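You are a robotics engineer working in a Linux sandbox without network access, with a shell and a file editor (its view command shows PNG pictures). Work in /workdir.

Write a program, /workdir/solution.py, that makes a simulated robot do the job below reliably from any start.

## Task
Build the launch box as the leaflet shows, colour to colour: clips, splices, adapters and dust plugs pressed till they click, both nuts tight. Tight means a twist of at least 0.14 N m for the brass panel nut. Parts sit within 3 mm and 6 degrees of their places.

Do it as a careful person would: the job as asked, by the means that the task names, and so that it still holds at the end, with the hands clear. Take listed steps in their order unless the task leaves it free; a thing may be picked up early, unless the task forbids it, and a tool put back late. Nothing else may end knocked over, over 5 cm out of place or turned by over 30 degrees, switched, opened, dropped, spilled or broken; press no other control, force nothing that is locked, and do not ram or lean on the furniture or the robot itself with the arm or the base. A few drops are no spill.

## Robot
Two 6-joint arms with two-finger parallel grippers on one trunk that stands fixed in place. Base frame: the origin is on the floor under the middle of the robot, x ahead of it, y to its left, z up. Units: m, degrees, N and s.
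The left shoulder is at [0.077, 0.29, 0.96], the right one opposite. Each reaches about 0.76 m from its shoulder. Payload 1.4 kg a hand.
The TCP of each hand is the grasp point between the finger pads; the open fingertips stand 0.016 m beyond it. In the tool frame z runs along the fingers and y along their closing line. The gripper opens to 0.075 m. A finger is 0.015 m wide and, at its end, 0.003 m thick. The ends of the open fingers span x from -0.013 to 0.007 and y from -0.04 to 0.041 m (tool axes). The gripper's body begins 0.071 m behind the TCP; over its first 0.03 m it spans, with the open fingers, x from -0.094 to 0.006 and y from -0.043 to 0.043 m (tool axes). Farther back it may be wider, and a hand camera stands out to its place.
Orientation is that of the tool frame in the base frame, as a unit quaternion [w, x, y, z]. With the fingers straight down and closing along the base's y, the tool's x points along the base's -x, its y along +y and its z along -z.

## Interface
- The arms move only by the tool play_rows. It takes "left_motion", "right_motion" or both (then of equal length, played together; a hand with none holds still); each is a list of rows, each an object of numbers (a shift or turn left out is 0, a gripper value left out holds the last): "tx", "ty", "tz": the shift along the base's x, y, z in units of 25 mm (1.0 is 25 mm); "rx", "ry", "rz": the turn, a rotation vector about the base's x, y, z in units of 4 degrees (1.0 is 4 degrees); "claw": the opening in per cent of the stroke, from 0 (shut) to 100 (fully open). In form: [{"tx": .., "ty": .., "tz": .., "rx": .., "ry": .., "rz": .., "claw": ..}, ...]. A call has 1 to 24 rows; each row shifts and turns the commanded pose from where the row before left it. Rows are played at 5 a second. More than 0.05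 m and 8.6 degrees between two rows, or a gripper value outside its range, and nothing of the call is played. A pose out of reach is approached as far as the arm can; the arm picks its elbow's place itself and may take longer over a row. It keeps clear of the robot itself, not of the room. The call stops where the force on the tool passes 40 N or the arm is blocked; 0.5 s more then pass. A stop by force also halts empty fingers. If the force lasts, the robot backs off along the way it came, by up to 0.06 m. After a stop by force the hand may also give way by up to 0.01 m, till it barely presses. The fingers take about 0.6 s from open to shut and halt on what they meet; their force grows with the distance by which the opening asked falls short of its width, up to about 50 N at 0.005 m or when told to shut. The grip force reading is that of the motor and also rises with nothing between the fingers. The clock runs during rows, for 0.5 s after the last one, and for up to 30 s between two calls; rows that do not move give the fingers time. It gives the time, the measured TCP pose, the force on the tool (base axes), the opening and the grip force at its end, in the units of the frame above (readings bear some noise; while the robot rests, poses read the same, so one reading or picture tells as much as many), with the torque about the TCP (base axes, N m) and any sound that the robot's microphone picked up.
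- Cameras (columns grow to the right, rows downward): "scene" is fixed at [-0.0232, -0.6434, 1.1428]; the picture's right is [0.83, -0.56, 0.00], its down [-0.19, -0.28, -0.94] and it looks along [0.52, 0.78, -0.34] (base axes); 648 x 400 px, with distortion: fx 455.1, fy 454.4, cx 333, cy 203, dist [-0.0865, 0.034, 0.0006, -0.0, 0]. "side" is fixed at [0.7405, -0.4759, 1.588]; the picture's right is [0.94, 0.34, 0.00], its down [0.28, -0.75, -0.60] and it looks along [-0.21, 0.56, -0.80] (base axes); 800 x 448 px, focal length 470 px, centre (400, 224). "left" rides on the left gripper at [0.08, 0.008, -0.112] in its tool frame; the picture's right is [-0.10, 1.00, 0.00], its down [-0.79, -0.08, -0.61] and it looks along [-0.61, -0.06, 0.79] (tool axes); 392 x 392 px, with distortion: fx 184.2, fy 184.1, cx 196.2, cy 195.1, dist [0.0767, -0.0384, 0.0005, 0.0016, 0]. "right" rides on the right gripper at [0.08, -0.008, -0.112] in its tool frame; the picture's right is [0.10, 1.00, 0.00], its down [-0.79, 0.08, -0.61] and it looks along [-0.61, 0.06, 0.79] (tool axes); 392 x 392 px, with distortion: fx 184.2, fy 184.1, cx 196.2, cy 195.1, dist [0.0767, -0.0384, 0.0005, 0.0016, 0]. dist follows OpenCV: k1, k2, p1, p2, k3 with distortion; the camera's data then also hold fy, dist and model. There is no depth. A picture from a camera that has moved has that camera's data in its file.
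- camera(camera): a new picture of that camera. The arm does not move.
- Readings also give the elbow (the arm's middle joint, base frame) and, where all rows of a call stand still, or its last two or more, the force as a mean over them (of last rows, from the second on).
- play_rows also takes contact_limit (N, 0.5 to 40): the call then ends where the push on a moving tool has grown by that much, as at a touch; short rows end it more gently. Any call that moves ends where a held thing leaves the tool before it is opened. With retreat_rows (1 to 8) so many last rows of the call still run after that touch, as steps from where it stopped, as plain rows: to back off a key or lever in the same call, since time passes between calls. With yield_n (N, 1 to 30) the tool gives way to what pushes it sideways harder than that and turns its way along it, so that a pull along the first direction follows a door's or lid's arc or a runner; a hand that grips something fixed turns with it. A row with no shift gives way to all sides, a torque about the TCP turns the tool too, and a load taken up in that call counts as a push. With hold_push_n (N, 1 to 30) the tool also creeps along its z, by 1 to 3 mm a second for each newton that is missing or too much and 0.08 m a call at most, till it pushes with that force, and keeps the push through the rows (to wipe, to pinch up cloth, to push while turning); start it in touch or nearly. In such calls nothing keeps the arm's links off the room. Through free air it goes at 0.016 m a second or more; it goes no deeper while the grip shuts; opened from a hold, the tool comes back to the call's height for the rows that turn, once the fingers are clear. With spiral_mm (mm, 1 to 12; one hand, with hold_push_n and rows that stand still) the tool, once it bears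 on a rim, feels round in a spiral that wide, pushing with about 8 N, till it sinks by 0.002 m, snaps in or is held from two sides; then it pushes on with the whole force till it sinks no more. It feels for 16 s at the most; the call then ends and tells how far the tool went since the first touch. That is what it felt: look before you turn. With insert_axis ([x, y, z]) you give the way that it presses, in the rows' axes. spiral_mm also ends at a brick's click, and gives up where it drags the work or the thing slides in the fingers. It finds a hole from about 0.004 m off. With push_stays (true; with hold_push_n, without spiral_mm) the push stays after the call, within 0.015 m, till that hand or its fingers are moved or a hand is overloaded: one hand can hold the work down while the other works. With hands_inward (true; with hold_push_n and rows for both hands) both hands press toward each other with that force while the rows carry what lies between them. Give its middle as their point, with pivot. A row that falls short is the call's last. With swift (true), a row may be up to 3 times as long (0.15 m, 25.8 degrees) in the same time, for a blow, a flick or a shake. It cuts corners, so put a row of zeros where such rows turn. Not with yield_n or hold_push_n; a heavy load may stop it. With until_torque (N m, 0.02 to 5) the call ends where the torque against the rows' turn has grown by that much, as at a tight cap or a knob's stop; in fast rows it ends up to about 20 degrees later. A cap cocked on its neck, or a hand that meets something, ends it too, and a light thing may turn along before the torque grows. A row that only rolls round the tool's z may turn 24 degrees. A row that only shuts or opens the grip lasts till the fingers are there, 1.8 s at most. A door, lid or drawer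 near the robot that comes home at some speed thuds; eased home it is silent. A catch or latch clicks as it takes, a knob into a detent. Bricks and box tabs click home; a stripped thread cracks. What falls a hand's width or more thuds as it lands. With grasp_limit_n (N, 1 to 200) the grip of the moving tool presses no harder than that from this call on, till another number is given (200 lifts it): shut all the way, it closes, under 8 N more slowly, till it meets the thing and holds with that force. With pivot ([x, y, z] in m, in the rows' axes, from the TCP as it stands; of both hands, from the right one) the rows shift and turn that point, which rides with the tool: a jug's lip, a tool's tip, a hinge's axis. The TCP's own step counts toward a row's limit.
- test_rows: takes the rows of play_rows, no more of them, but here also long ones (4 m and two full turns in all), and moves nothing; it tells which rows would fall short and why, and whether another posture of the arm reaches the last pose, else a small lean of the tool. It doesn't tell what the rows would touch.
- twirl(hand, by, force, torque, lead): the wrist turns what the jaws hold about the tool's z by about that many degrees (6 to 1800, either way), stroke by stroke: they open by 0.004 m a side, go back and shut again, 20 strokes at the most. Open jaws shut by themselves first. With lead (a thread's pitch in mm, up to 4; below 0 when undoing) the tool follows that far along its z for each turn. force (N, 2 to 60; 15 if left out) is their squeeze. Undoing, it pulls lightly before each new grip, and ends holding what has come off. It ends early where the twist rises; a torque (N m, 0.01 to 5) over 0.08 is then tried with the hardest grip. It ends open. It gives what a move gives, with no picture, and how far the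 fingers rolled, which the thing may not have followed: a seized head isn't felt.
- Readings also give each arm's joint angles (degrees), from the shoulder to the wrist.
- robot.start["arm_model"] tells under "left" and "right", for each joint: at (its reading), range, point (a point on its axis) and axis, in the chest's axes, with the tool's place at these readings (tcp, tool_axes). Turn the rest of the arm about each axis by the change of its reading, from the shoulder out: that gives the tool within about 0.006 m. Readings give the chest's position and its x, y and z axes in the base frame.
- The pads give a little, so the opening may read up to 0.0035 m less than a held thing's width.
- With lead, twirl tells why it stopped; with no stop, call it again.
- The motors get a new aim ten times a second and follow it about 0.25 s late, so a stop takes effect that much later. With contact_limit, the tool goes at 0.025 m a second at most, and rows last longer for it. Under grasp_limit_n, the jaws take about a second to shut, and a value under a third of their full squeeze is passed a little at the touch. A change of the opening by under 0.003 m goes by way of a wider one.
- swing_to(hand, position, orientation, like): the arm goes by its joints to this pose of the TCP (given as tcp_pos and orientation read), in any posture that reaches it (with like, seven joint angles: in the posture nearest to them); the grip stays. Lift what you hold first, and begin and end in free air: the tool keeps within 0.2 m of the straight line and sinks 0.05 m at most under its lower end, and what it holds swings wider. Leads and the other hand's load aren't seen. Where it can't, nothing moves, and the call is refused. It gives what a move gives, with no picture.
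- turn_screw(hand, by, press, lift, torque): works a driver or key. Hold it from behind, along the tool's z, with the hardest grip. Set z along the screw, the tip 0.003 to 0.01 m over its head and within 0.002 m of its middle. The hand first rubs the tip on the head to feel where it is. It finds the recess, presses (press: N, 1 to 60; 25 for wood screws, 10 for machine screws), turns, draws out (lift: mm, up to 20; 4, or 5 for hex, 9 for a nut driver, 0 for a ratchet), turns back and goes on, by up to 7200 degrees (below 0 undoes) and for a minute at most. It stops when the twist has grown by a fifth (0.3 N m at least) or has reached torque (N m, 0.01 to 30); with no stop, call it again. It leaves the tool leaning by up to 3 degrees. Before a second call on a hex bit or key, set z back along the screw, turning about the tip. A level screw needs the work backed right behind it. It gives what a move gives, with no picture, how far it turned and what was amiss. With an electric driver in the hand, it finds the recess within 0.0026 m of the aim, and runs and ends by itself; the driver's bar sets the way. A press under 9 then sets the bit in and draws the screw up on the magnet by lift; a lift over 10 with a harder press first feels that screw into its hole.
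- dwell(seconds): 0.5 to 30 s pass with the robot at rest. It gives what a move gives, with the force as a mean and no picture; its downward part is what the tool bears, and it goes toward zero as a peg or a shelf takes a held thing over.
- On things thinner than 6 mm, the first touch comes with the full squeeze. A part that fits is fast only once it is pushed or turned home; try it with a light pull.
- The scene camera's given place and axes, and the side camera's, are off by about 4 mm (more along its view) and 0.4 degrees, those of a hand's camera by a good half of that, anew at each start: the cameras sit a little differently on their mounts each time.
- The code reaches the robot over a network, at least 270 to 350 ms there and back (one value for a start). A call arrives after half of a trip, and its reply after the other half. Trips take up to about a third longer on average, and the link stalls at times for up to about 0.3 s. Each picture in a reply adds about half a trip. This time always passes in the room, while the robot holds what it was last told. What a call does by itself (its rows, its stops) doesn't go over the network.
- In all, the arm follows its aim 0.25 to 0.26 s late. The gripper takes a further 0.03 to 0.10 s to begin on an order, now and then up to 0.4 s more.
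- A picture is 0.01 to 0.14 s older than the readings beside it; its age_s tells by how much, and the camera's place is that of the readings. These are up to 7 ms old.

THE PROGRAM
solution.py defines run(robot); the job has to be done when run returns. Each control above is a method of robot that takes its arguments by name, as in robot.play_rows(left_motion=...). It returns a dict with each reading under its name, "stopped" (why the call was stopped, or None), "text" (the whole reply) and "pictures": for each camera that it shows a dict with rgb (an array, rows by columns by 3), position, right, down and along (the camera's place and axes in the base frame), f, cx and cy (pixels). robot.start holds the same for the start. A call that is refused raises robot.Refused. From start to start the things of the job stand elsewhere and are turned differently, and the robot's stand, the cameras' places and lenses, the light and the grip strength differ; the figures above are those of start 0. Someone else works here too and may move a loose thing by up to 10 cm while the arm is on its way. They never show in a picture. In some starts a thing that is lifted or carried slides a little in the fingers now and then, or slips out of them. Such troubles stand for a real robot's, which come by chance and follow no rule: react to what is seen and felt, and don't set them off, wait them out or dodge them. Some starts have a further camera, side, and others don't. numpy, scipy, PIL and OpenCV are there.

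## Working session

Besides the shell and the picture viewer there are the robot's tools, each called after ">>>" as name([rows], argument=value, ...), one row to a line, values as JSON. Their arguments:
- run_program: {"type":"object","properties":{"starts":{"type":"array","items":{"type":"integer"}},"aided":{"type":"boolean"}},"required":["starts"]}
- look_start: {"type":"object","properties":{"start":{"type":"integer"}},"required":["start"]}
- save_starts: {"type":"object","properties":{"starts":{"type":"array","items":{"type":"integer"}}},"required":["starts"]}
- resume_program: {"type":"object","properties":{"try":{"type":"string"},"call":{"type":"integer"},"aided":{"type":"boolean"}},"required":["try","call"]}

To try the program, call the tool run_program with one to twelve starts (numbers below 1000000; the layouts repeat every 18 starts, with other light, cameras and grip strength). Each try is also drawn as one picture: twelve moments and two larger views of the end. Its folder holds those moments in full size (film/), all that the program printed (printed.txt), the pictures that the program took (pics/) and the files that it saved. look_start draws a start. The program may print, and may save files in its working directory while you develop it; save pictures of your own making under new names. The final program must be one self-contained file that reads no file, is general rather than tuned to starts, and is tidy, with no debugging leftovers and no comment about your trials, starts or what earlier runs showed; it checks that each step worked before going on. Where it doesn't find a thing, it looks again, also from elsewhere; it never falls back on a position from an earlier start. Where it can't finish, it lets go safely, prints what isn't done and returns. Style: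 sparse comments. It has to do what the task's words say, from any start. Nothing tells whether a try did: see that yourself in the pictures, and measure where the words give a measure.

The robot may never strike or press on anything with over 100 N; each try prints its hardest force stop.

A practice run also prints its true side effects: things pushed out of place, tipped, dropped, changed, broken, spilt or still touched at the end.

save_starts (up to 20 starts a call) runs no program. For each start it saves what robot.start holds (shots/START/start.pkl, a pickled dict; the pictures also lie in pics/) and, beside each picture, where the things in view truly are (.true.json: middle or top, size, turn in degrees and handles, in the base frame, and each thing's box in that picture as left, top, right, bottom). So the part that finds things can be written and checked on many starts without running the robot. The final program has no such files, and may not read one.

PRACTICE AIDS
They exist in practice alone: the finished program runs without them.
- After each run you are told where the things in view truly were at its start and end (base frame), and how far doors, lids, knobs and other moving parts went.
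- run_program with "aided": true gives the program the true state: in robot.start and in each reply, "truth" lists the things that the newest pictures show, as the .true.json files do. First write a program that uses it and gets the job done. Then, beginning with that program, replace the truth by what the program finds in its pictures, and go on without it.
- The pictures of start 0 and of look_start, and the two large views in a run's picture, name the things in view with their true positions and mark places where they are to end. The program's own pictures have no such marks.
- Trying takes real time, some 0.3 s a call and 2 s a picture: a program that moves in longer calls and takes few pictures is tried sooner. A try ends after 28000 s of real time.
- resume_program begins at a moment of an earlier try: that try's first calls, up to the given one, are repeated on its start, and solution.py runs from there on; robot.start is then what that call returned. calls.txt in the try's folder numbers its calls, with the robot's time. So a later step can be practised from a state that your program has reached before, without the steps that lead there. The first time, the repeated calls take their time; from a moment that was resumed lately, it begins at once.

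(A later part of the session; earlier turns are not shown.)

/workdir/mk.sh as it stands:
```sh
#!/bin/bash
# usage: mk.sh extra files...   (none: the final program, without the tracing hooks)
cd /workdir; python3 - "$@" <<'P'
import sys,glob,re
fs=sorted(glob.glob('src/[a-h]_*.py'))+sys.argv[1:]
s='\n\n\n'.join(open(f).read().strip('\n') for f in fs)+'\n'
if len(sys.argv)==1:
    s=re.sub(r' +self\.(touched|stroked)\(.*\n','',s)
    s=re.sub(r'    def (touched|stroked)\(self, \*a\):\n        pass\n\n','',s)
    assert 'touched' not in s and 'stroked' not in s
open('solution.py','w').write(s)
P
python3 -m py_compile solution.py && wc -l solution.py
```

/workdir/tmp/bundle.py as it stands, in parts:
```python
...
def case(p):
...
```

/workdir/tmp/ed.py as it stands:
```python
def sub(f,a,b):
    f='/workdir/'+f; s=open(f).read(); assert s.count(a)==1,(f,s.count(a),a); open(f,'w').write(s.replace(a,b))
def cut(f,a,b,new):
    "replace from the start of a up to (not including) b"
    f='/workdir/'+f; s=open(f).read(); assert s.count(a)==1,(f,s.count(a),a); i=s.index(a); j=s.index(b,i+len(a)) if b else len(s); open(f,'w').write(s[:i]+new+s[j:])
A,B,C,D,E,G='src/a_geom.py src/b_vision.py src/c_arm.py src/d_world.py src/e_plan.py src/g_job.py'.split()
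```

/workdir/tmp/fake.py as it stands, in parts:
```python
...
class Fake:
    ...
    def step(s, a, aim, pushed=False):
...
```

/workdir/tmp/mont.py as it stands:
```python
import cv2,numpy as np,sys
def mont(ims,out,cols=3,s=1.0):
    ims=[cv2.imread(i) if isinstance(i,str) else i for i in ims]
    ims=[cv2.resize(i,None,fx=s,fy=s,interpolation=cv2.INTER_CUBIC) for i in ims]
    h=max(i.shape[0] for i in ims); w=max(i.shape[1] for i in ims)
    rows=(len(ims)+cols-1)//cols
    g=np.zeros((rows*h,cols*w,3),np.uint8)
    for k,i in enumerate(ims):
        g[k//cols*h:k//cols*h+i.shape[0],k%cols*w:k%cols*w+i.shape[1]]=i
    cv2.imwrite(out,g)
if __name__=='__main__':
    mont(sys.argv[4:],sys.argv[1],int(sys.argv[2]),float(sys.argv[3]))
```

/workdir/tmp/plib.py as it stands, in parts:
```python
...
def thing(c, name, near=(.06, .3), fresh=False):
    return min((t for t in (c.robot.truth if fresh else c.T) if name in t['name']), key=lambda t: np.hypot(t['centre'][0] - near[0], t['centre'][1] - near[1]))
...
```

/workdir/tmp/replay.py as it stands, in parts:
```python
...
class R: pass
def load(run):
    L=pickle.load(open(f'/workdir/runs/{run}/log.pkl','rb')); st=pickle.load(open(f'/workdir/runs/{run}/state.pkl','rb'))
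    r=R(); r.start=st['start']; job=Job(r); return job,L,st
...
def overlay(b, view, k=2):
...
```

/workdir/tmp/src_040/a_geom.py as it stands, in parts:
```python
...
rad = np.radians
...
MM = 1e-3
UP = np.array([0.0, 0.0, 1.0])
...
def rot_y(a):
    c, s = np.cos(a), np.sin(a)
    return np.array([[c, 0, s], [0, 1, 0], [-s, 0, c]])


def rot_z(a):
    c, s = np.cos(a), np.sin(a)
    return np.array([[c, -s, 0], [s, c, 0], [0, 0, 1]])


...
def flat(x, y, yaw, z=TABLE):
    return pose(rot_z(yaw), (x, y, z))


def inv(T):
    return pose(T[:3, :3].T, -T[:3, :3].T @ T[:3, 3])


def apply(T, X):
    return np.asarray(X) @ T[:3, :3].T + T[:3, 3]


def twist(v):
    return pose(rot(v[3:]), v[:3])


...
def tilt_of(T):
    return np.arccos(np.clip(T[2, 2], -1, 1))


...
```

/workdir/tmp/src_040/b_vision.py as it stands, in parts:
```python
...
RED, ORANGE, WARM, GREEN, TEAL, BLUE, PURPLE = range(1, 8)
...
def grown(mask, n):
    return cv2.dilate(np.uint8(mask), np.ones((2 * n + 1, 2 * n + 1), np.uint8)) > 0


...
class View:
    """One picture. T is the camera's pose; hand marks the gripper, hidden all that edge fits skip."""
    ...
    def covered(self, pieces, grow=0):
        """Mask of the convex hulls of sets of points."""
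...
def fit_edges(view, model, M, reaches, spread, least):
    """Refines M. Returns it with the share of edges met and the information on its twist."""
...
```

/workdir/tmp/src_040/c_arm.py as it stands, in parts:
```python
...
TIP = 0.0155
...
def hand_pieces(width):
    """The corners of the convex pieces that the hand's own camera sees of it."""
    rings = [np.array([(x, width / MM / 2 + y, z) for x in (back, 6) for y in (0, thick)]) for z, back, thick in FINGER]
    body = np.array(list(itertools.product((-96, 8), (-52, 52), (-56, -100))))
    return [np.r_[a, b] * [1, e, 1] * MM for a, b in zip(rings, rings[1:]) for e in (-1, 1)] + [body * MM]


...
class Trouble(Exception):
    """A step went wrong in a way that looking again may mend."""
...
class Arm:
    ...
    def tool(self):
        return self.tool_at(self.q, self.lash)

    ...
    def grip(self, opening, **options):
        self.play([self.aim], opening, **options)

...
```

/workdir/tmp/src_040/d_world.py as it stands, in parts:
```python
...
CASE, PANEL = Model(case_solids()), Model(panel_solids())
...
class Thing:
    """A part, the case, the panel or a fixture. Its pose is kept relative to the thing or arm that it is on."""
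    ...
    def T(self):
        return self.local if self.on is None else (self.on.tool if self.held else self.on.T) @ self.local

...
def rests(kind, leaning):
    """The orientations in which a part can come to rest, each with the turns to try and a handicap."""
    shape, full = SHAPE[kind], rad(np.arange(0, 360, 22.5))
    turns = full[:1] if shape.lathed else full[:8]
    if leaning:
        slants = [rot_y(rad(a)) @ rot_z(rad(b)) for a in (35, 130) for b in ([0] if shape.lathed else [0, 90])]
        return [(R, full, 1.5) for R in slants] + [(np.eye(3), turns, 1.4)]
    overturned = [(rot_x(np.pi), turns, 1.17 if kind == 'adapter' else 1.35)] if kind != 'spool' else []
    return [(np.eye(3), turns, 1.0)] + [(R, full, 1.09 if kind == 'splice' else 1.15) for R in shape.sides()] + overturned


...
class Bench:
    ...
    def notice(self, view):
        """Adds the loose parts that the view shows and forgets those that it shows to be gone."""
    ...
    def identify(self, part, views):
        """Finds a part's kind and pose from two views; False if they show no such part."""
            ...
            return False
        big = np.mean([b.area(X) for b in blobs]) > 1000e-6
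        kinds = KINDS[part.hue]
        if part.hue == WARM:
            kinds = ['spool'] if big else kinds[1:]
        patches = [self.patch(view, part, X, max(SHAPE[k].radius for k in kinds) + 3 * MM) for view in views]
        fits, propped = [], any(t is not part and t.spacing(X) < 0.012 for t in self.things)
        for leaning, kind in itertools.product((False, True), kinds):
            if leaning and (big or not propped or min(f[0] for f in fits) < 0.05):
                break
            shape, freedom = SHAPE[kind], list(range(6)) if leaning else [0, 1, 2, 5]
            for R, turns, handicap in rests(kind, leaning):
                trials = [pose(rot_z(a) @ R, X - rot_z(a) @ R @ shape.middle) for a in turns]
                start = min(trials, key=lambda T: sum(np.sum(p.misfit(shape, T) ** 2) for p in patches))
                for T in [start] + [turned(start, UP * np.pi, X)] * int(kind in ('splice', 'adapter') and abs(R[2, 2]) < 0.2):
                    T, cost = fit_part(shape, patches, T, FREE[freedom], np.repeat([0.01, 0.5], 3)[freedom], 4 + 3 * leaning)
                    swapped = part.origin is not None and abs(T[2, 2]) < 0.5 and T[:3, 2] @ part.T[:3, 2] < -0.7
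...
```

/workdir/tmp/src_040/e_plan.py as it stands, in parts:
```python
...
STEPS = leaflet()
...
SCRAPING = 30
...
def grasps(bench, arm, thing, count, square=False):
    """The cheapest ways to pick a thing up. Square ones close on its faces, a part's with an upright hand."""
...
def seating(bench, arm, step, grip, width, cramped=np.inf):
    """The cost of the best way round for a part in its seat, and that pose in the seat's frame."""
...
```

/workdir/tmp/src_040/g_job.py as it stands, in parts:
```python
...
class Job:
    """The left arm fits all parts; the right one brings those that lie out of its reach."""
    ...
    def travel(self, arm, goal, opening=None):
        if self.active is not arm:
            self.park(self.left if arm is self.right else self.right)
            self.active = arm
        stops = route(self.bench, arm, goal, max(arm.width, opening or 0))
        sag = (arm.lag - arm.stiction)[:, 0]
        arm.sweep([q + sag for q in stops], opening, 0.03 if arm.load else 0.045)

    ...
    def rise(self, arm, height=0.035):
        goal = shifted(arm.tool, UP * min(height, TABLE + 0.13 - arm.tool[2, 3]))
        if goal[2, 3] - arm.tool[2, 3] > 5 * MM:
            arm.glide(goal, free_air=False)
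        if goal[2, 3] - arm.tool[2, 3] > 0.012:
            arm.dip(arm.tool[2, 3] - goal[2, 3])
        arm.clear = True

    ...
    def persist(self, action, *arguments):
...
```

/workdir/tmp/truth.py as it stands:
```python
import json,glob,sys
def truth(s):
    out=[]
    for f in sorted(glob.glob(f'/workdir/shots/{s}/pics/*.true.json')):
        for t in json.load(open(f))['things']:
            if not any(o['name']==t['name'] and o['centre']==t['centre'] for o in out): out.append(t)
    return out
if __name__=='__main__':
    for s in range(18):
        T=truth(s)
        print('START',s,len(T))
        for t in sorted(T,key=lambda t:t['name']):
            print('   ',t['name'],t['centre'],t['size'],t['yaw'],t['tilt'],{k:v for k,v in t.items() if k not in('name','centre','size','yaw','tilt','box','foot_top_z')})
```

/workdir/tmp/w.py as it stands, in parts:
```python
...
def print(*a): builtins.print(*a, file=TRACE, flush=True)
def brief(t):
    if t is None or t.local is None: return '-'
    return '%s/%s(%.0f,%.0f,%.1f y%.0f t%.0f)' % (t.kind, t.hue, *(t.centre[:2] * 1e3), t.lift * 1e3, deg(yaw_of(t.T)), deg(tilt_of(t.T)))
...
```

View /workdir/tmp/a.png

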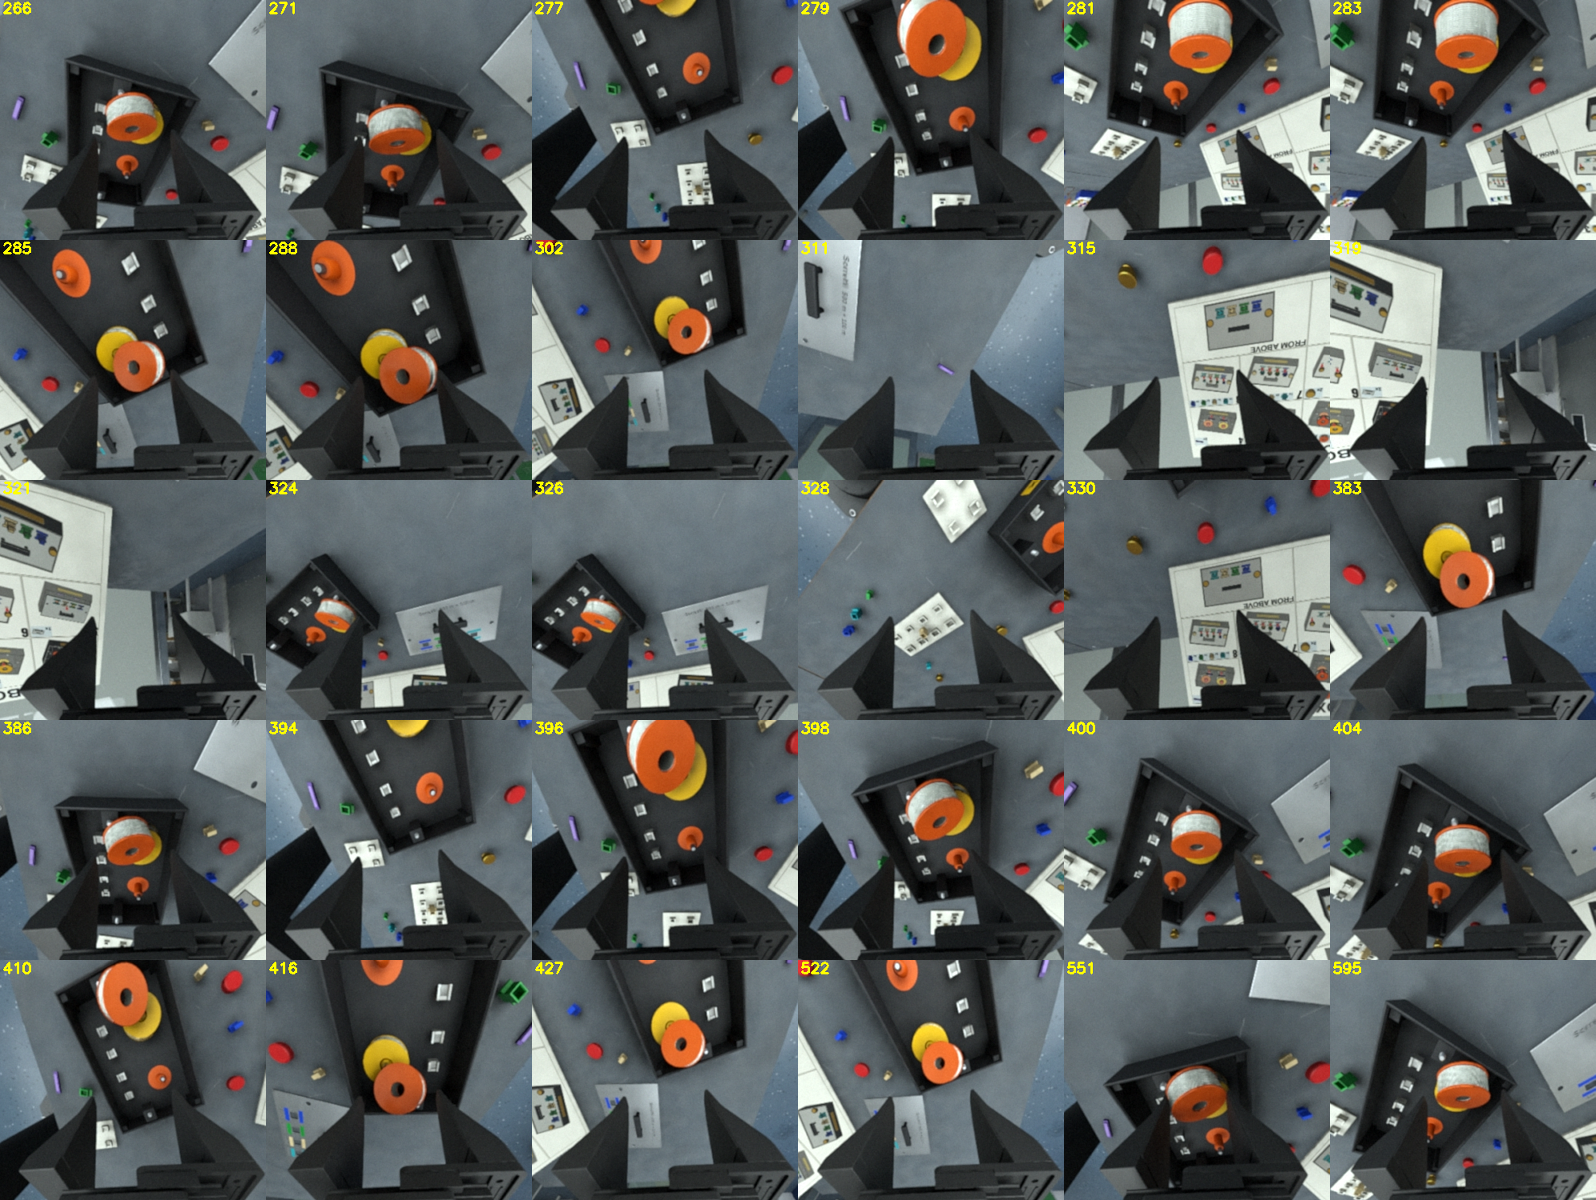

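```bash
cd /workdir/tmp; grep -n "def locate" -A10 ../src/c_arm.py; grep -n "self.camera\b" ../src/c_arm.py | head -5; grep -n "def look" -A16 ../src/c_arm.py; grep -n "^class View" -A22 ../src/b_vision.py; sed -n 60,90p replay.py; grep -n "'spool'" ../src/b_vision.py; grep -n "def sides" -A12 ../src/b_vision.py; grep -n "^HUBS\|^STUDS\|^RIM\|^LEDGE\|STUD_TOP" ../src/*.py | head -5
```

```text
390:    def locate(self, view):
391-        view.tool = self.tool_at(view.q, view.lash)
392-        view.T = view.tool @ self.mount()
393-        view.fingers = view.covered([apply(view.tool, X) for X in hand_pieces(view.width + 1.5 * MM)])
394-        view.hand = view.hidden = grown(view.fingers, 3)
130:        self.camera = self.reported = inv(forward(side, self.q)) @ View(robot.start['pictures'][side]).T
182:        return self.camera @ twist(x[18:24])
374:    def look(self):
375-        """A picture taken with the arm at rest."""
376-        for _ in range(4):
377-            reply = self.robot.camera(camera=self.side)
378-            self.listen(reply)
379-            view = View(reply['pictures'][self.side])
380-            steady = apart(forward(self.side, self.q) @ self.reported, view.T, 1.4 * MM, 0.45) < 1
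381-            if not steady:
382-                self.call('dwell', seconds=0.5)
383-            self.reported = inv(forward(self.side, self.q)) @ view.T
384-            if steady:
385-                break
386-        view.arm, view.q, view.lash, view.width = self, self.q, self.lash, self.width
387-        self.locate(view)
388-        return view
389-
390-    def locate(self, view):
211:class View:
212-    """One picture. T is the camera's pose; hand marks the gripper, hidden all that edge fits skip."""
213-
214-    def __init__(self, pic):
215-        self.rgb = np.asarray(pic['rgb'], np.float32)[..., :3]
216-        self.size = np.array(self.rgb.shape[1::-1])
217-        self.f = np.array([pic['f'], pic.get('fy') or pic['f']], float)
218-        self.c = np.array([pic['cx'], pic['cy']], float)
219-        self.k = np.zeros(5) if pic.get('dist') is None else np.array(pic['dist'], float)
220-        U, _, Vt = np.linalg.svd(np.column_stack([pic['right'], pic['down'], pic['along']]))
221-        self.T = pose(U @ Vt, pic['position'])
222-        self.hand = self.hidden = np.zeros(self.rgb.shape[:2], bool)
223-        self.cast = colour_cast(self.rgb)
224-        self.balanced = self.rgb / self.cast
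225-        self.colours = classify(self.balanced)
226-
227-    def distort(self, n):
228-        x, y = n[..., 0], n[..., 1]
229-        r = np.minimum(x * x + y * y, 2.2)
230-        k1, k2, p1, p2, k3 = self.k
231-        g = 1 + r * (k1 + r * (k2 + r * k3))
232-        return np.stack([x * g + 2 * p1 * x * y + p2 * (r + 2 * x * x),
233-                         y * g + 2 * p2 * x * y + p1 * (r + 2 * y * y)], -1)
        except Exception: pass
    for p in b.parts:
        if (p.centre - view.T[:3, 3]) @ view.T[:3, 2] > .03: dots(view.pixel(p.hull), (255, 255, 255) if p.on else (255, 0, 255))
    return img[..., ::-1].copy()
def state(run, name):
    for n in ('Spy',): setattr(S, n, object)
    return pickle.load(open(f'/workdir/runs/{run}/{name}.pkl', 'rb'))
def survey(s):
    L = pickle.load(open(f'/tmp/survey{s}.pkl', 'rb')); sc = [scene(l) for l in L]
    return sc[0][0], [x[1] for x in sc], L
63:    'spool': [disc(0, 0, 0, 2, 56), disc(0, 0, 2, 24, 50, 'none'), disc(0, 0, 24, 26, 56),
369:    def sides(self):
370-        """The orientations in which the part can lie on its side, with its top toward x."""
371-        out, a = [], rad(np.arange(50, 131))
372-        for axis in range(1 if self.lathed else 2):
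373-            height = ((self.hull - self.middle)[:, [axis, 2]] @ [np.sin(a), -np.cos(a)]).max(0)
374-            out += [rot_y(a[i]) @ rot_z(-axis * np.pi / 2) for i in range(12, 69) if height[i - 12:i + 13].argmin() == 12]
375-        return out
376-
377-    def draw(self, view, M, up, corner, size):
378-        eye, bright = inv(M)[:3, 3], self.cap & (self.normals @ up > 0.7)
379-        uv = np.int32(((view.project(apply(M, self.points)) - corner + 0.5) * self.FINE - 0.5) * 16)
380-        canvas = np.zeros((size[1] * self.FINE, size[0] * self.FINE, 4), np.uint8)
381-        front = np.flatnonzero(((eye - self.points[self.ends[:-1]]) * self.normals).sum(1) > 0)
../src/b_vision.py:15:HUBS = {'yellow': (-46, 24), 'orange': (46, 24)}
../src/b_vision.py:17:STUDS = ((-88, -14), (88, -14))
../src/b_vision.py:19:RIM, LEDGE, STUD_TOP, PIN_TOP, PLATE = 54.5, 50.0, 58.0, 38.3, 2.0
../src/b_vision.py:29:        s += [box(np.sign(x) * 90, y, 0, LEDGE, 20, 20, 'black'), disc(x, y, LEDGE, STUD_TOP, 5, 'steel')]
../src/d_world.py:272:        hole, stud = apply(P, np.array([*xy, PLATE]) * MM), apply(self.case.T, np.array([*xy, STUD_TOP]) * MM)
```

```bash
cd /workdir/tmp; cat > t101.py <<'E'
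from replay import *
import json, time
from mont import mont
D='/workdir/runs/040_start213/pics/'
def pic(i):
    p=json.load(open(D+'%03d_left.json'%i)); p['rgb']=cv2.imread(D+'%03d_left.png'%i)[...,::-1]; return p
r=R(); r.start=pickle.load(open('/workdir/shots/15/start.pkl','rb')); job=Job(r); b=job.bench; arm=job.left
C=flat(.467,.276,rad(-76)); b.edges=[.28,.75,-.5]
def view(i):
    v=View(pic(i)); v.tool=v.T@inv(arm.camera); v.width=.075; v.arm=arm
    def hand():
        v.fingers=v.covered([apply(v.tool,X) for X in hand_pieces(v.width+1.5*MM)]); v.hand=v.hidden=grown(v.fingers,3)
    hand(); b.case.local=C
    fits=[fit_edges(v,CASE,inv(v.T)@C@twist(np.r_[dx,dy,0,0,0,0]),(14,11,9,6,4,2.5,2),[.02]*3+[.08]*3,130) for dx,dy in ((0,0),(.01,0),(-.01,0),(0,.01),(0,-.01))]
    M,sc,_=max(fits,key=lambda f:f[1]); v.T=C@inv(M); v.tool=v.T@inv(arm.camera); hand(); v.score=sc
    return v
y=Thing('spool',WARM); y.known=True; y.on=b.case; y.local=STEPS[0].seat; b.parts=[y]; b.case.local=C
ims=[]
for i,j in eval(sys.argv[1]):
    V=[view(i),view(j)]; b.parts=[y]
    for v in V: b.notice(v)
    ps=[p for p in b.loose if p.hue==ORANGE]
    b.parts=[y]+ps
    for p in ps:
        t=time.time(); ok=b.identify(p,V)
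        print(i,j,'%.2f %.2f'%(V[0].score,V[1].score),ok,p.centre*1e3,'tilt %.0f'%deg(tilt_of(p.T)),'axis in case',C[:3,:3].T@p.T[:3,2],'c',apply(inv(C),p.centre)*1e3,'t %.1f'%(time.time()-t))
        if ok:
            for g in grasps(b,arm,p,40)[:40:13]: print('    grasp %.1f'%g.cost,'closing',C[:3,:3].T@g.tool[:3,1],'z',C[:3,:3].T@g.tool[:3,2],'tip',apply(inv(C)@g.tool,[0,0,TIP])*1e3,'open %.0f'%(g.opening*1e3))
    ims+=[overlay(b,v,1.5) for v in V]
mont(ims,'a.png',4,0.7)
E
python3 t101.py "[(261,264),(306,309),(381,383),(412,414),(587,589)]"
python3 - <<'E'
from ed import *
sub(D,'''            if leaning and (big or not propped or min(f[0] for f in fits) < 0.05):''','''            if leaning and (not propped or min(f[0] for f in fits) < 0.05):''')
sub(D,'''        slants = [rot_y(rad(a)) @ rot_z(rad(b)) for a in (35, 130) for b in ([0] if shape.lathed else [0, 90])]''',
'''        angles = (25, 55) if kind == 'spool' else (35, 130)
        slants = [rot_y(rad(a)) @ rot_z(rad(b)) for a in angles for b in ([0] if shape.lathed else [0, 90])]''')
E
python3 t101.py "[(261,264),(306,309),(381,383),(412,414),(587,589)]"
```

```text
Traceback (most recent call last):
  File "/workdir/tmp/t101.py", line 26, in <module>
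    print(i,j,'%.2f %.2f'%(V[0].score,V[1].score),ok,p.centre*1e3,'tilt %.0f'%deg(tilt_of(p.T)),'axis in case',C[:3,:3].T@p.T[:3,2],'c',apply(inv(C),p.centre)*1e3,'t %.1f'%(time.time()-t))
                                                                              ^^^
NameError: name 'deg' is not defined
Traceback (most recent call last):
  File "/workdir/tmp/t101.py", line 26, in <module>
    print(i,j,'%.2f %.2f'%(V[0].score,V[1].score),ok,p.centre*1e3,'tilt %.0f'%deg(tilt_of(p.T)),'axis in case',C[:3,:3].T@p.T[:3,2],'c',apply(inv(C),p.centre)*1e3,'t %.1f'%(time.time()-t))
                                                                              ^^^
NameError: name 'deg' is not defined
```

View /workdir/tmp/a.png

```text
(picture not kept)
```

```bash
cd /workdir/tmp; sed -i 's/^import json, time/import json, time; deg=np.degrees/' t101.py; cp ../src/d_world.py /tmp/d_new.py; cp src_040/d_world.py ../src/d_world.py; echo OLD; python3 t101.py "[(261,264),(306,309),(381,383),(412,414),(587,589)]" | grep -v grasp; cp /tmp/d_new.py ../src/d_world.py; echo NEW; python3 t101.py "[(261,264),(306,309),(381,383),(412,414),(587,589)]"
```

```text
OLD
261 264 0.55 0.35 True [456.74 333.57 801.05] tilt 0 axis in case [0. 0. 1.] c [-58.34   3.97  61.05] t 0.4
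381 383 0.56 0.44 True [461.09 337.77 798.  ] tilt 0 axis in case [0. 0. 1.] c [-61.37   9.21  58.  ] t 0.2
412 414 0.60 0.77 True [461.29 338.4  794.75] tilt 0 axis in case [0. 0. 1.] c [-61.93   9.56  54.75] t 0.3
587 589 0.58 0.67 False [500.13 324.43 750.  ] tilt 0 axis in case [0. 0. 1.] c [-38.97  43.86  10.  ] t 0.3
587 589 0.58 0.67 False [466.39 353.23 750.  ] tilt 0 axis in case [0. 0. 1.] c [-75.08  18.09  10.  ] t 0.3
NEW
261 264 0.55 0.35 True [453.29 336.6  800.57] tilt 29 axis in case [0.39 0.27 0.88] c [-62.11   1.35  60.57] t 1.8
    grasp 0.1 closing [-0.57  0.82  0.  ] z [ 0.  0. -1.] tip [-62.94   0.78  56.57] open 72
    grasp 1.9 closing [-0.34  0.94  0.  ] z [ 0.44  0.16 -0.88] tip [-58.74   2.56  59.38] open 72
    grasp 3.2 closing [-0.34  0.94  0.  ] z [-0.47 -0.17 -0.87] tip [-66.2   -0.1   59.07] open 72
    grasp 4.9 closing [-0.08  1.    0.  ] z [ 0.47  0.04 -0.88] tip [-58.55   1.64  59.38] open 72
381 383 0.56 0.44 True [456.9  341.03 800.6 ] tilt 37 axis in case [0.47 0.37 0.8 ] c [-65.55   5.93  60.6 ] t 1.1
    grasp 0.3 closing [-0.62  0.78  0.  ] z [ 0.14  0.11 -0.98] tip [-65.16   6.23  57.64] open 72
    grasp 2.5 closing [-0.62  0.78  0.  ] z [ 0.58  0.46 -0.67] tip [-60.73   9.75  61.05] open 72
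    grasp 4.2 closing [-0.8  0.6  0. ] z [ 0.44  0.6  -0.67] tip [-61.88  10.87  61.05] open 72
    grasp 5.2 closing [-0.8  0.6  0. ] z [ 0.  0. -1.] tip [-66.15   5.13  56.59] open 65
412 414 0.60 0.77 True [457.8  341.53 794.23] tilt 32 axis in case [0.46 0.29 0.84] c [-65.8    6.93  54.23] t 1.1
    grasp 0.1 closing [-0.53  0.85  0.  ] z [ 0.  0. -1.] tip [-66.66   6.39  50.22] open 72
    grasp 2.4 closing [-0.29  0.96  0.  ] z [ 0.56  0.17 -0.81] tip [-61.08   8.38  53.75] open 72
    grasp 4.5 closing [-0.73  0.68  0.  ] z [ 0.32  0.34 -0.88] tip [-63.37   9.55  53.04] open 72
    grasp 5.4 closing [-0.73  0.68  0.  ] z [ 0.  0. -1.] tip [-66.49   6.19  50.22] open 72
587 589 0.58 0.67 False [500.13 324.43 750.  ] tilt 0 axis in case [0. 0. 1.] c [-38.97  43.86  10.  ] t 1.4
587 589 0.58 0.67 True [469.34 348.69 795.29] tilt 31 axis in case [0.46 0.24 0.85] c [-69.96  19.86  55.29] t 1.4
    grasp 0.3 closing [-0.46  0.89  0.  ] z [ 0.15  0.08 -0.98] tip [-69.53  20.08  52.32] open 72
    grasp 2.7 closing [-0.22  0.98  0.  ] z [-0.33 -0.07 -0.94] tip [-73.82  19.    52.99] open 72
    grasp 5.5 closing [-0.04 -1.    0.  ] z [-0.34  0.01 -0.94] tip [-71.84  19.94  53.33] open 72
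    grasp 6.3 closing [-0.04 -1.    0.  ] z [ 0.  0. -1.] tip [-68.97  19.81  51.28] open 72
```

View /workdir/tmp/a.png

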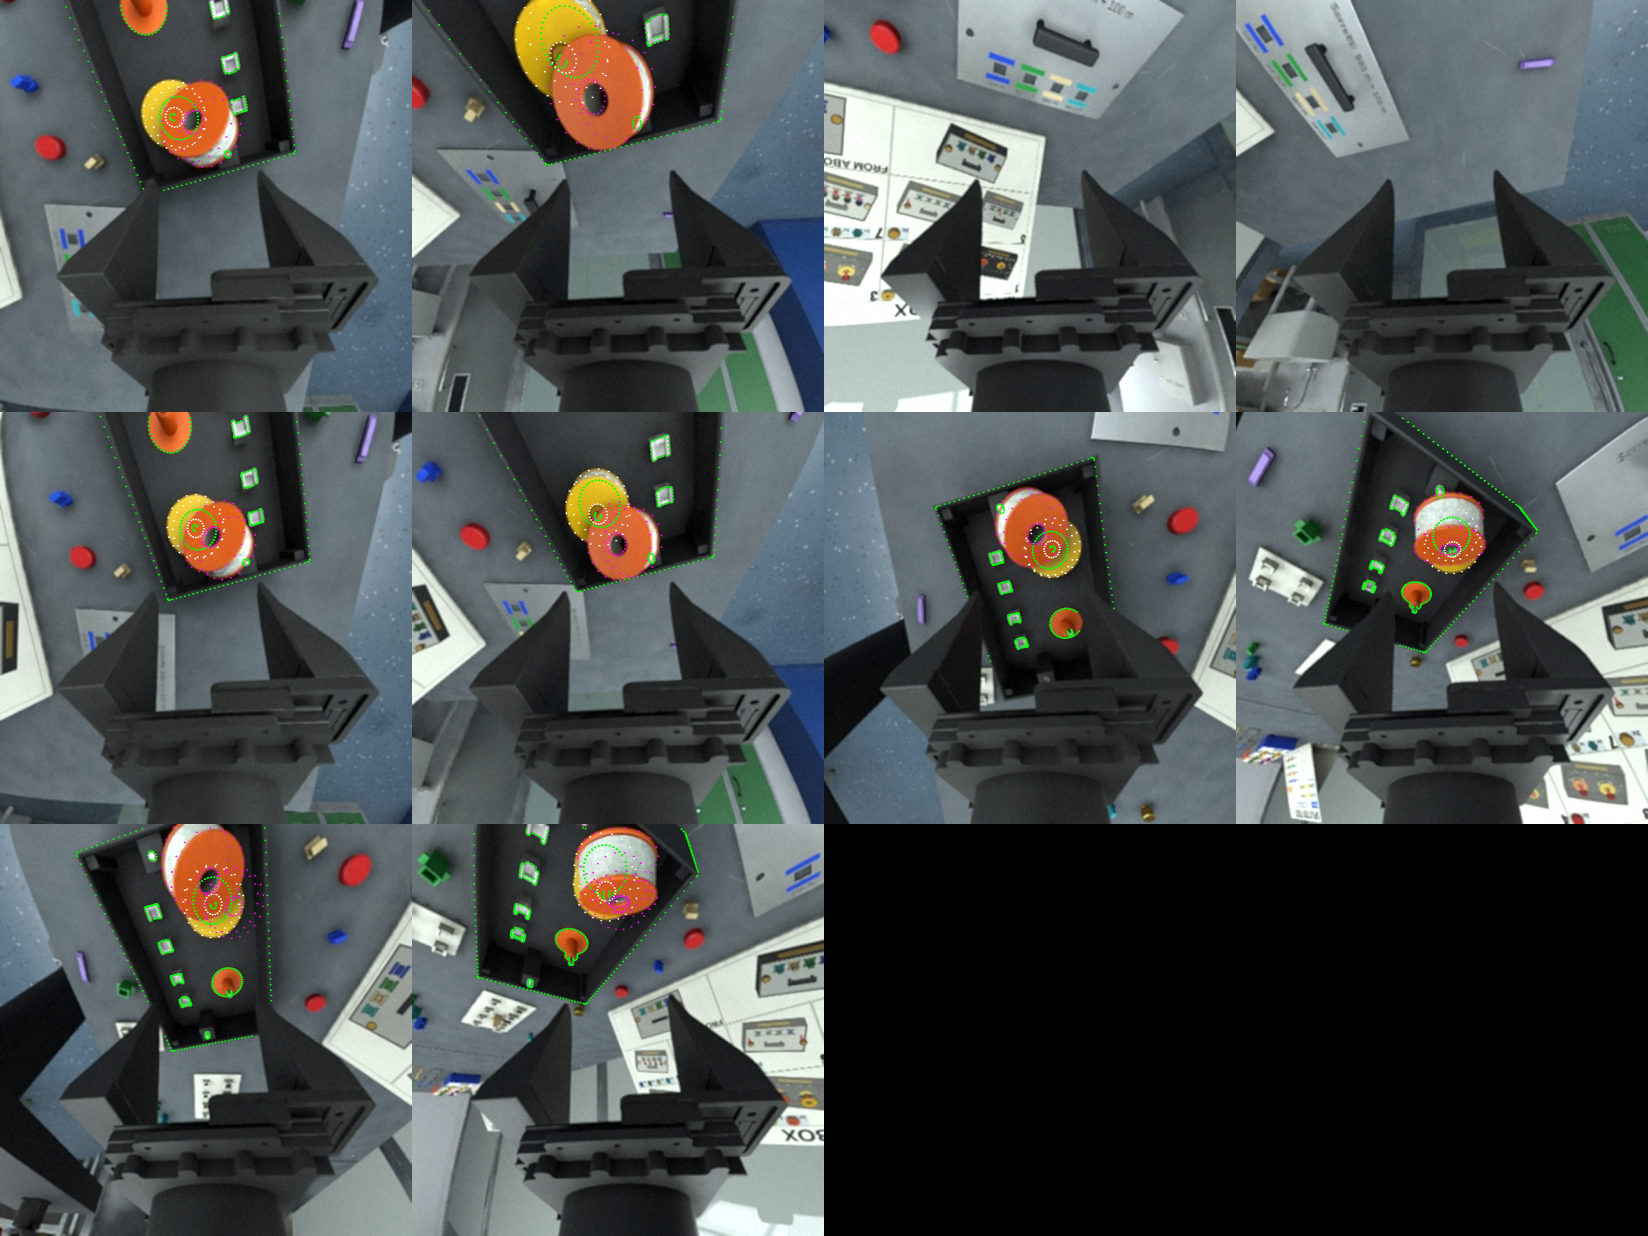

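```bash
cd /workdir; cat > tmp/drop2.py <<'E'
DROPS = []
_fit = Job.fit
def dropping_fit(job, step):
    if step.kind == 'spool' and step.name not in DROPS:
        arm = job.left; thing = arm.load; rng = np.random.default_rng(int(abs(arm.q[0]) * 1e6))
        seat = job.bench.case.T @ seating(job.bench, arm, step, thing.local, arm.width, SCRAPING)[1]
        spot = np.array([rng.uniform(-.07, -.055), rng.uniform(-.005, .015), 0]) if step is STEPS[1] else np.array([rng.uniform(-.07, .07), rng.uniform(-.035, .035), 0])
        T = seat.copy(); T[:3, 3] = apply(job.bench.case.T, spot) + UP * .075
        job.travel(arm, T @ inv(thing.local))
        DROPS.append(step.name); print('DROP at', brief(thing), spot * 1e3)
        arm.grip(.075); job.rise(arm); arm.grip(0)
        raise Trouble('the spool has slipped out')
    return _fit(job, step)
Job.fit = dropping_fit
def PLAN(job):
    job.persist(job.survey); job.persist(job.prepare)
    for s in STEPS[:2]: job.persist(job.do, s)
    print('SPOOLS DONE')
MAXT[:] = [7, 640]
E
./mk.sh tmp/dev.py tmp/w.py tmp/drop2.py
```

```text
2797 solution.py
```

>>> run_program(starts=[213,310,316,319], aided=true)

```text
start 213: the program ran to its end; ended at 623 s after 400 calls; force stops 0; side effects: none; picture: runs/041_start213/film.png
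truly, at the start (base frame, m): launch case middle [0.505, 0.21, 0.769], turned -90.0 degrees; yellow launch spool middle [0.364, 0.502, 0.753], turned 94.0 degrees; orange launch spool middle [0.427, 0.421, 0.753], turned -104.0 degrees; port panel middle [0.583, 0.519, 0.754], turned 86.0 degrees; hub clip middle [0.612, 0.353, 0.746], turned 66.0 degrees; hub clip middle [0.628, 0.209, 0.746], turned 122.0 degrees; mechanical splice middle [0.319, 0.253, 0.743], turned -99.0 degrees; mechanical splice middle [0.402, 0.301, 0.743], turned 118.0 degrees; brass panel nut middle [0.663, -0.111, 0.749], turned 24.0 degrees; brass panel nut middle [0.611, 0.102, 0.749], turned -66.0 degrees; blue panel adapter middle [0.394, -0.157, 0.753], turned -127.0 degrees; blue dust plug middle [0.618, 0.295, 0.75], turned 28.0 degrees; green panel adapter middle [0.37, 0.232, 0.753], turned -18.0 degrees; green dust plug middle [0.372, -0.055, 0.75], turned 126.0 degrees; beige panel adapter middle [0.5, -0.031, 0.759], turned 1.0 degrees; beige dust plug middle [0.567, 0.368, 0.75], turned -141.0 degrees
truly, at the end (base frame, m): launch case middle [0.475, 0.26, 0.769], turned -77.0 degrees; yellow launch spool middle [0.488, 0.311, 0.757], turned 133.0 degrees; orange launch spool middle [0.454, 0.308, 0.781], turned 116.0 degrees; port panel middle [0.583, 0.519, 0.754], turned 86.0 degrees; hub clip middle [0.612, 0.353, 0.746], turned 66.0 degrees; hub clip middle [0.628, 0.209, 0.746], turned 122.0 degrees; mechanical splice middle [0.319, 0.253, 0.743], turned -99.0 degrees; mechanical splice middle [0.434, 0.446, 0.744], turned 149.0 degrees; brass panel nut middle [0.663, -0.111, 0.749], turned 24.0 degrees; brass panel nut middle [0.611, 0.102, 0.749], turned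 -66.0 degrees; blue panel adapter middle [0.394, -0.157, 0.753], turned -127.0 degrees; blue dust plug middle [0.618, 0.295, 0.75], turned 28.0 degrees; green panel adapter middle [0.37, 0.232, 0.753], turned -18.0 degrees; green dust plug middle [0.372, -0.055, 0.75], turned 126.0 degrees; beige panel adapter middle [0.5, -0.031, 0.759], turned 1.0 degrees; beige dust plug middle [0.567, 0.368, 0.75], turned -141.0 degrees
troubles 7 last orange spool

start 310: the program ran to its end; ended at 650 s after 416 calls; force stops 0; side effects: none; picture: runs/041_start310/film.png
truly, at the start (base frame, m): launch case middle [0.533, 0.164, 0.769], turned 64.0 degrees; yellow launch spool middle [0.41, 0.503, 0.753], turned -47.0 degrees; orange launch spool middle [0.388, 0.345, 0.753], turned -89.0 degrees; port panel middle [0.582, 0.413, 0.754], turned -159.0 degrees; hub clip middle [0.35, 0.426, 0.746], turned 37.0 degrees; hub clip middle [0.37, -0.058, 0.746], turned 74.0 degrees; mechanical splice middle [0.363, 0.256, 0.743], turned 145.0 degrees; mechanical splice middle [0.436, -0.042, 0.743], turned -73.0 degrees; brass panel nut middle [0.394, -0.005, 0.749], turned -80.0 degrees; brass panel nut middle [0.651, -0.174, 0.749], turned -45.0 degrees; blue panel adapter middle [0.431, -0.207, 0.753], turned -176.0 degrees; blue dust plug middle [0.345, 0.002, 0.75], turned 23.0 degrees; green panel adapter middle [0.439, -0.164, 0.753], turned -172.0 degrees; green dust plug middle [0.689, -0.179, 0.75], turned -97.0 degrees; beige panel adapter middle [0.503, -0.209, 0.753], turned 62.0 degrees; beige dust plug middle [0.55, -0.063, 0.757], turned 100.0 degrees
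truly, at the end (base frame, m): launch case middle [0.436, 0.269, 0.769], turned 116.0 degrees; yellow launch spool middle [0.434, 0.217, 0.757], turned -72.0 degrees; orange launch spool middle [0.464, 0.233, 0.78], turned -57.0 degrees; port panel middle [0.582, 0.413, 0.754], turned -159.0 degrees; hub clip middle [0.35, 0.426, 0.746], turned 37.0 degrees; hub clip middle [0.37, -0.058, 0.746], turned 74.0 degrees; mechanical splice middle [0.411, 0.43, 0.744], turned 153.0 degrees; mechanical splice middle [0.436, -0.042, 0.743], turned -73.0 degrees; brass panel nut middle [0.394, -0.005, 0.749], turned -80.0 degrees; brass panel nut middle [0.651, -0.174, 0.749], turned -45.0 degrees; blue panel adapter middle [0.431, -0.207, 0.753], turned -176.0 degrees; blue dust plug middle [0.345, 0.002, 0.75], turned 23.0 degrees; green panel adapter middle [0.439, -0.164, 0.753], turned -172.0 degrees; green dust plug middle [0.689, -0.179, 0.75], turned -97.0 degrees; beige panel adapter middle [0.503, -0.209, 0.753], turned 62.0 degrees; beige dust plug middle [0.55, -0.063, 0.757], turned 100.0 degrees
troubles 6 last orange spool

start 316: the program ran to its end; ended at 677 s after 380 calls; force stops 0; side effects: none; picture: runs/041_start316/film.png
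truly, at the start (base frame, m): launch case middle [0.493, 0.204, 0.769], turned 91.0 degrees; yellow launch spool middle [0.429, 0.589, 0.753], turned 175.0 degrees; orange launch spool middle [0.374, 0.364, 0.753], turned -128.0 degrees; port panel middle [0.558, 0.411, 0.754], turned -3.0 degrees; hub clip middle [0.305, 0.307, 0.746], turned -1.0 degrees; hub clip middle [0.376, 0.221, 0.746], turned -62.0 degrees; mechanical splice middle [0.434, -0.064, 0.743], turned 128.0 degrees; brass panel nut middle [0.331, 0.059, 0.749], turned 21.0 degrees; brass panel nut middle [0.358, 0.274, 0.749], turned 28.0 degrees; blue panel adapter middle [0.628, -0.011, 0.753], turned 164.0 degrees; blue dust plug middle [0.501, -0.018, 0.757], turned -85.0 degrees; green panel adapter middle [0.529, -0.21, 0.753], turned -180.0 degrees; green dust plug middle [0.53, -0.138, 0.75], turned -104.0 degrees; beige panel adapter middle [0.597, 0.067, 0.753], turned -168.0 degrees; beige dust plug middle [0.459, -0.149, 0.75], turned -142.0 degrees; teal panel adapter middle [0.573, -0.111, 0.753], turned -157.0 degrees
truly, at the end (base frame, m): launch case middle [0.478, 0.211, 0.769], turned -86.0 degrees; yellow launch spool middle [0.504, 0.285, 0.772], turned 172.0 degrees; orange launch spool middle [0.374, 0.364, 0.753], turned -128.0 degrees; port panel middle [0.558, 0.411, 0.754], turned -3.0 degrees; hub clip middle [0.305, 0.307, 0.746], turned -1.0 degrees; hub clip middle [0.376, 0.221, 0.746], turned -62.0 degrees; mechanical splice middle [0.434, -0.064, 0.743], turned 128.0 degrees; mechanical splice middle [0.603, 0.213, 0.743], turned 140.0 degrees; brass panel nut middle [0.331, 0.059, 0.749], turned 21.0 degrees; brass panel nut middle [0.358, 0.274,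 0.749], turned 28.0 degrees; blue panel adapter middle [0.628, -0.011, 0.753], turned 164.0 degrees; blue dust plug middle [0.501, -0.018, 0.757], turned -85.0 degrees; green panel adapter middle [0.529, -0.21, 0.753], turned -180.0 degrees; green dust plug middle [0.53, -0.138, 0.75], turned -104.0 degrees; beige panel adapter middle [0.597, 0.067, 0.753], turned -168.0 degrees; beige dust plug middle [0.459, -0.149, 0.75], turned -142.0 degrees
troubles 2 last yellow spool

start 319: the program ran to its end; ended at 481 s after 322 calls; force stops 0; side effects: none; picture: runs/041_start319/film.png
truly, at the start (base frame, m): launch case middle [0.571, 0.042, 0.769], turned 69.0 degrees; yellow launch spool middle [0.411, 0.316, 0.753], turned 31.0 degrees; orange launch spool middle [0.355, 0.145, 0.753], turned -29.0 degrees; port panel middle [0.616, 0.367, 0.754], turned 119.0 degrees; hub clip middle [0.434, -0.064, 0.746], turned -174.0 degrees; hub clip middle [0.339, 0.247, 0.746], turned 76.0 degrees; mechanical splice middle [0.533, -0.112, 0.743], turned 48.0 degrees; mechanical splice middle [0.642, -0.18, 0.743], turned -44.0 degrees; brass panel nut middle [0.335, -0.173, 0.749], turned 19.0 degrees; brass panel nut middle [0.433, -0.121, 0.749], turned -175.0 degrees; blue panel adapter middle [0.515, -0.157, 0.759], turned 92.0 degrees; blue dust plug middle [0.47, -0.361, 0.75], turned 147.0 degrees; green panel adapter middle [0.375, -0.344, 0.753], turned -73.0 degrees; green dust plug middle [0.347, -0.21, 0.75], turned -105.0 degrees; beige panel adapter middle [0.645, -0.244, 0.753], turned -149.0 degrees; beige dust plug middle [0.381, -0.172, 0.75], turned 114.0 degrees
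truly, at the end (base frame, m): launch case middle [0.41, 0.484, 0.769], turned 94.0 degrees; yellow launch spool middle [0.389, 0.437, 0.757], turned -33.0 degrees; orange launch spool middle [0.383, 0.527, 0.757], turned -140.0 degrees; port panel middle [0.616, 0.367, 0.754], turned 119.0 degrees; hub clip middle [0.434, -0.064, 0.746], turned -174.0 degrees; hub clip middle [0.339, 0.247, 0.746], turned 76.0 degrees; mechanical splice middle [0.533, -0.112, 0.743], turned 48.0 degrees; mechanical splice middle [0.642, -0.18, 0.743], turned -44.0 degrees; brass panel nut middle [0.335, -0.173, 0.749], turned 19.0 degrees; brass panel nut middle [0.433, -0.121, 0.749], turned -175.0 degrees; blue panel adapter middle [0.515, -0.157, 0.759], turned 92.0 degrees; blue dust plug middle [0.47, -0.361, 0.75], turned 147.0 degrees; green panel adapter middle [0.375, -0.344, 0.753], turned -73.0 degrees; green dust plug middle [0.347, -0.21, 0.75], turned -105.0 degrees; beige panel adapter middle [0.645, -0.244, 0.753], turned -149.0 degrees; beige dust plug middle [0.381, -0.172, 0.75], turned 114.0 degrees
troubles 3 last orange spool
```

```bash
cd /workdir; cp tmp/final_040.py solution.py; for s in 213 310 316 319; do echo == $s; sed -n '/DROP/,$p' runs/041_start$s/trace.txt | grep -E "take |-> |set_down|DROP|  !|Trying|Giving|DONE|ENOUGH|Error" | cut -c1-130; done
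```

```text
== 213
DROP at spool/3(462,215,80.1 y-17 t1) [ 40.62 -21.58   0.  ]
Trying again: the spool has slipped out.
            -> True spool/3(467,217,2.9 y24 t30)
  301 #194   take left spool/3(467,217,2.9 y24 t30) G(c5.3 p0 o72)
Trying again: the spool is not where it was.
            -> True spool/3(467,217,0.0 y23 t29)
  322 #208   take left spool/3(467,217,0.0 y23 t29) G(c15.2 p0 o72)
Trying again: the spool is not where it was.
            -> True spool/3(467,216,2.7 y18 t30)
  447 #281   take left spool/3(467,216,2.7 y18 t30) G(c9.0 p28 o65)
Trying again: the spool is not where it was.
            -> True spool/3(467,216,0.0 y4 t29)
  464 #292   take left spool/3(467,216,0.0 y4 t29) G(c17.0 p28 o72)
Trying again: the spool is not where it was.
            -> True spool/3(467,217,0.0 y-11 t29)
  484 #303   take left spool/3(467,217,0.0 y-11 t29) G(c9.8 p20 o65)
             -> width 55.6 grip [ -1.64   1.53  -2.53   5.42   2.42 -10.76]
  506 #318   set_down left 
            -> True spool/3(385,525,0.0 y3 t0)
  524 #330  take left spool/3(385,525,0.0 y3 t0) G(c5.3 p0 o72)
            -> width 54.8 grip [-0.09  0.55 -0.48  0.06 -0.42 -0.27]
            -> True spool/2(361,393,0.0 y0 t0)
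  570 #369  take left spool/2(361,393,0.0 y0 t0) G(c5.9 p0 o72)
            -> width 54.8 grip [-2.07 -0.33  0.13 -0.27  0.65  0.26]
DROP at spool/2(470,320,79.3 y-126 t1) [-58.44  12.37   0.  ]
Trying again: the spool has slipped out.
            -> True spool/2(450,310,15.5 y-160 t27)
  607 #393   take left spool/2(450,310,15.5 y-160 t27) G(c10.9 p0 o72)
Trying again: the spool is not where it was.
ENOUGH
== 310
DROP at spool/3(425,254,73.3 y-33 t1) [-12.14  15.79   0.  ]
Trying again: the spool has slipped out.
            -> True spool/3(426,254,0.0 y3 t0)
  311 #196  take left spool/3(426,254,0.0 y3 t0) G(c5.2 p0 o72)
            -> width 55.1 grip [ 0.78  1.33  2.17  0.21 -0.01 -0.63]
            -> True spool/2(359,586,0.0 y2 t0)
  418 #293  take left spool/2(359,586,0.0 y2 t0) G(c4.7 p0 o72)
            -> width 54.3 grip [-0.65 -0.32 -0.39 -0.32  0.08 -0.67]
DROP at spool/2(456,219,71.2 y-33 t1) [-56.38   5.85   0.  ]
Trying again: the spool has slipped out.
            -> False spool/2(455,218,0.0 y-33 t0)
            -> True spool/2(466,233,8.0 y30 t37)
  465 #321   take left spool/2(466,233,8.0 y30 t37) G(c12.4 p0 o72)
Trying again: the spool is not where it was.
            -> True spool/2(466,233,9.3 y19 t40)
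  492 #337   take left spool/2(466,233,9.3 y19 t40) G(c11.4 p43 o72)
Trying again: the spool is not where it was.
            -> True spool/2(466,232,10.3 y17 t42)
  614 #400   take left spool/2(466,232,10.3 y17 t42) G(c17.7 p43 o72)
Trying again: the spool is not where it was.
            -> True spool/2(465,232,11.8 y14 t42)
  637 #411   take left spool/2(465,232,11.8 y14 t42) G(c9.6 p20 o72)
Trying again: the spool is not where it was.
ENOUGH
== 316
DROP at spool/3(486,271,69.9 y63 t1) [-53.7   19.11   0.  ]
Trying again: the spool has slipped out.
            -> True nut/3(491,306,44.9 y-3 t90)
            -> True nut/3(351,275,0.0 y5 t0)
            -> True nut/3(322,59,0.0 y-24 t0)
            -> True adapter/3(589,69,0.0 y12 t0)
            -> False spool/3(428,498,61.3 y0 t0)
            -> True nut/3(324,61,0.0 y0 t0)
            -> True nut/3(351,276,0.0 y-4 t0)
            -> True adapter/3(590,69,0.0 y12 t0)
            -> True plug/3(452,-148,0.0 y39 t0)
            -> False nut/3(533,279,1.2 y0 t0)
            -> False spool/3(499,297,-5.8 y0 t0)
Trying again: no loose spool of that colour is to be seen.
            -> True nut/3(351,275,0.0 y5 t0)
            -> True nut/3(323,61,0.0 y1 t0)
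            -> True adapter/3(590,69,0.0 y12 t0)
            -> False spool/3(496,295,-14.9 y0 t0)
ENOUGH
== 319
DROP at spool/3(430,543,79.0 y53 t0) [ 54.96 -32.32   0.  ]
Trying again: the spool has slipped out.
            -> True spool/3(418,540,14.8 y-2 t0)
  249 #156   take left spool/3(418,540,14.8 y-2 t0) G(c1.8 p10 o72)
Trying again: the fingers have missed the spool.
            -> True spool/3(417,541,14.2 y-2 t0)
  281 #179   take left spool/3(417,541,14.2 y-2 t0) G(c2.4 p10 o72)
             -> width 56.2 grip [-0.65 -1.87  2.2  -0.73  0.17 -1.5 ]
  303 #194   set_down left 
            -> True spool/3(445,233,0.0 y2 t0)
  328 #211  take left spool/3(445,233,0.0 y2 t0) G(c4.7 p0 o72)
            -> width 55.0 grip [ 0.3   0.42 -0.96 -0.21 -0.5  -0.25]
            -> True spool/2(343,147,0.0 y-5 t0)
  365 #237  take left spool/2(343,147,0.0 y-5 t0) G(c4.2 p0 o72)
            -> width 55.2 grip [ 2.71 -0.87  1.92 -0.07 -0.35 -0.4 ]
DROP at spool/2(403,416,79.5 y-6 t1) [-69.07   2.37   0.  ]
Trying again: the spool has slipped out.
            -> True spool/2(400,420,30.5 y168 t27)
  397 #259   take left spool/2(400,420,30.5 y168 t27) G(c3.9 p20 o72)
             -> width 56.4 grip [ 0.25 -0.82  0.49 -4.23  0.42  8.08]
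  416 #272   set_down left 
            -> True spool/2(352,44,0.0 y4 t0)
  434 #285  take left spool/2(352,44,0.0 y4 t0) G(c4.2 p0 o72)
            -> width 54.4 grip [ 0.17  0.47 -0.52  0.36  0.14 -0.25]
SPOOLS DONE
```

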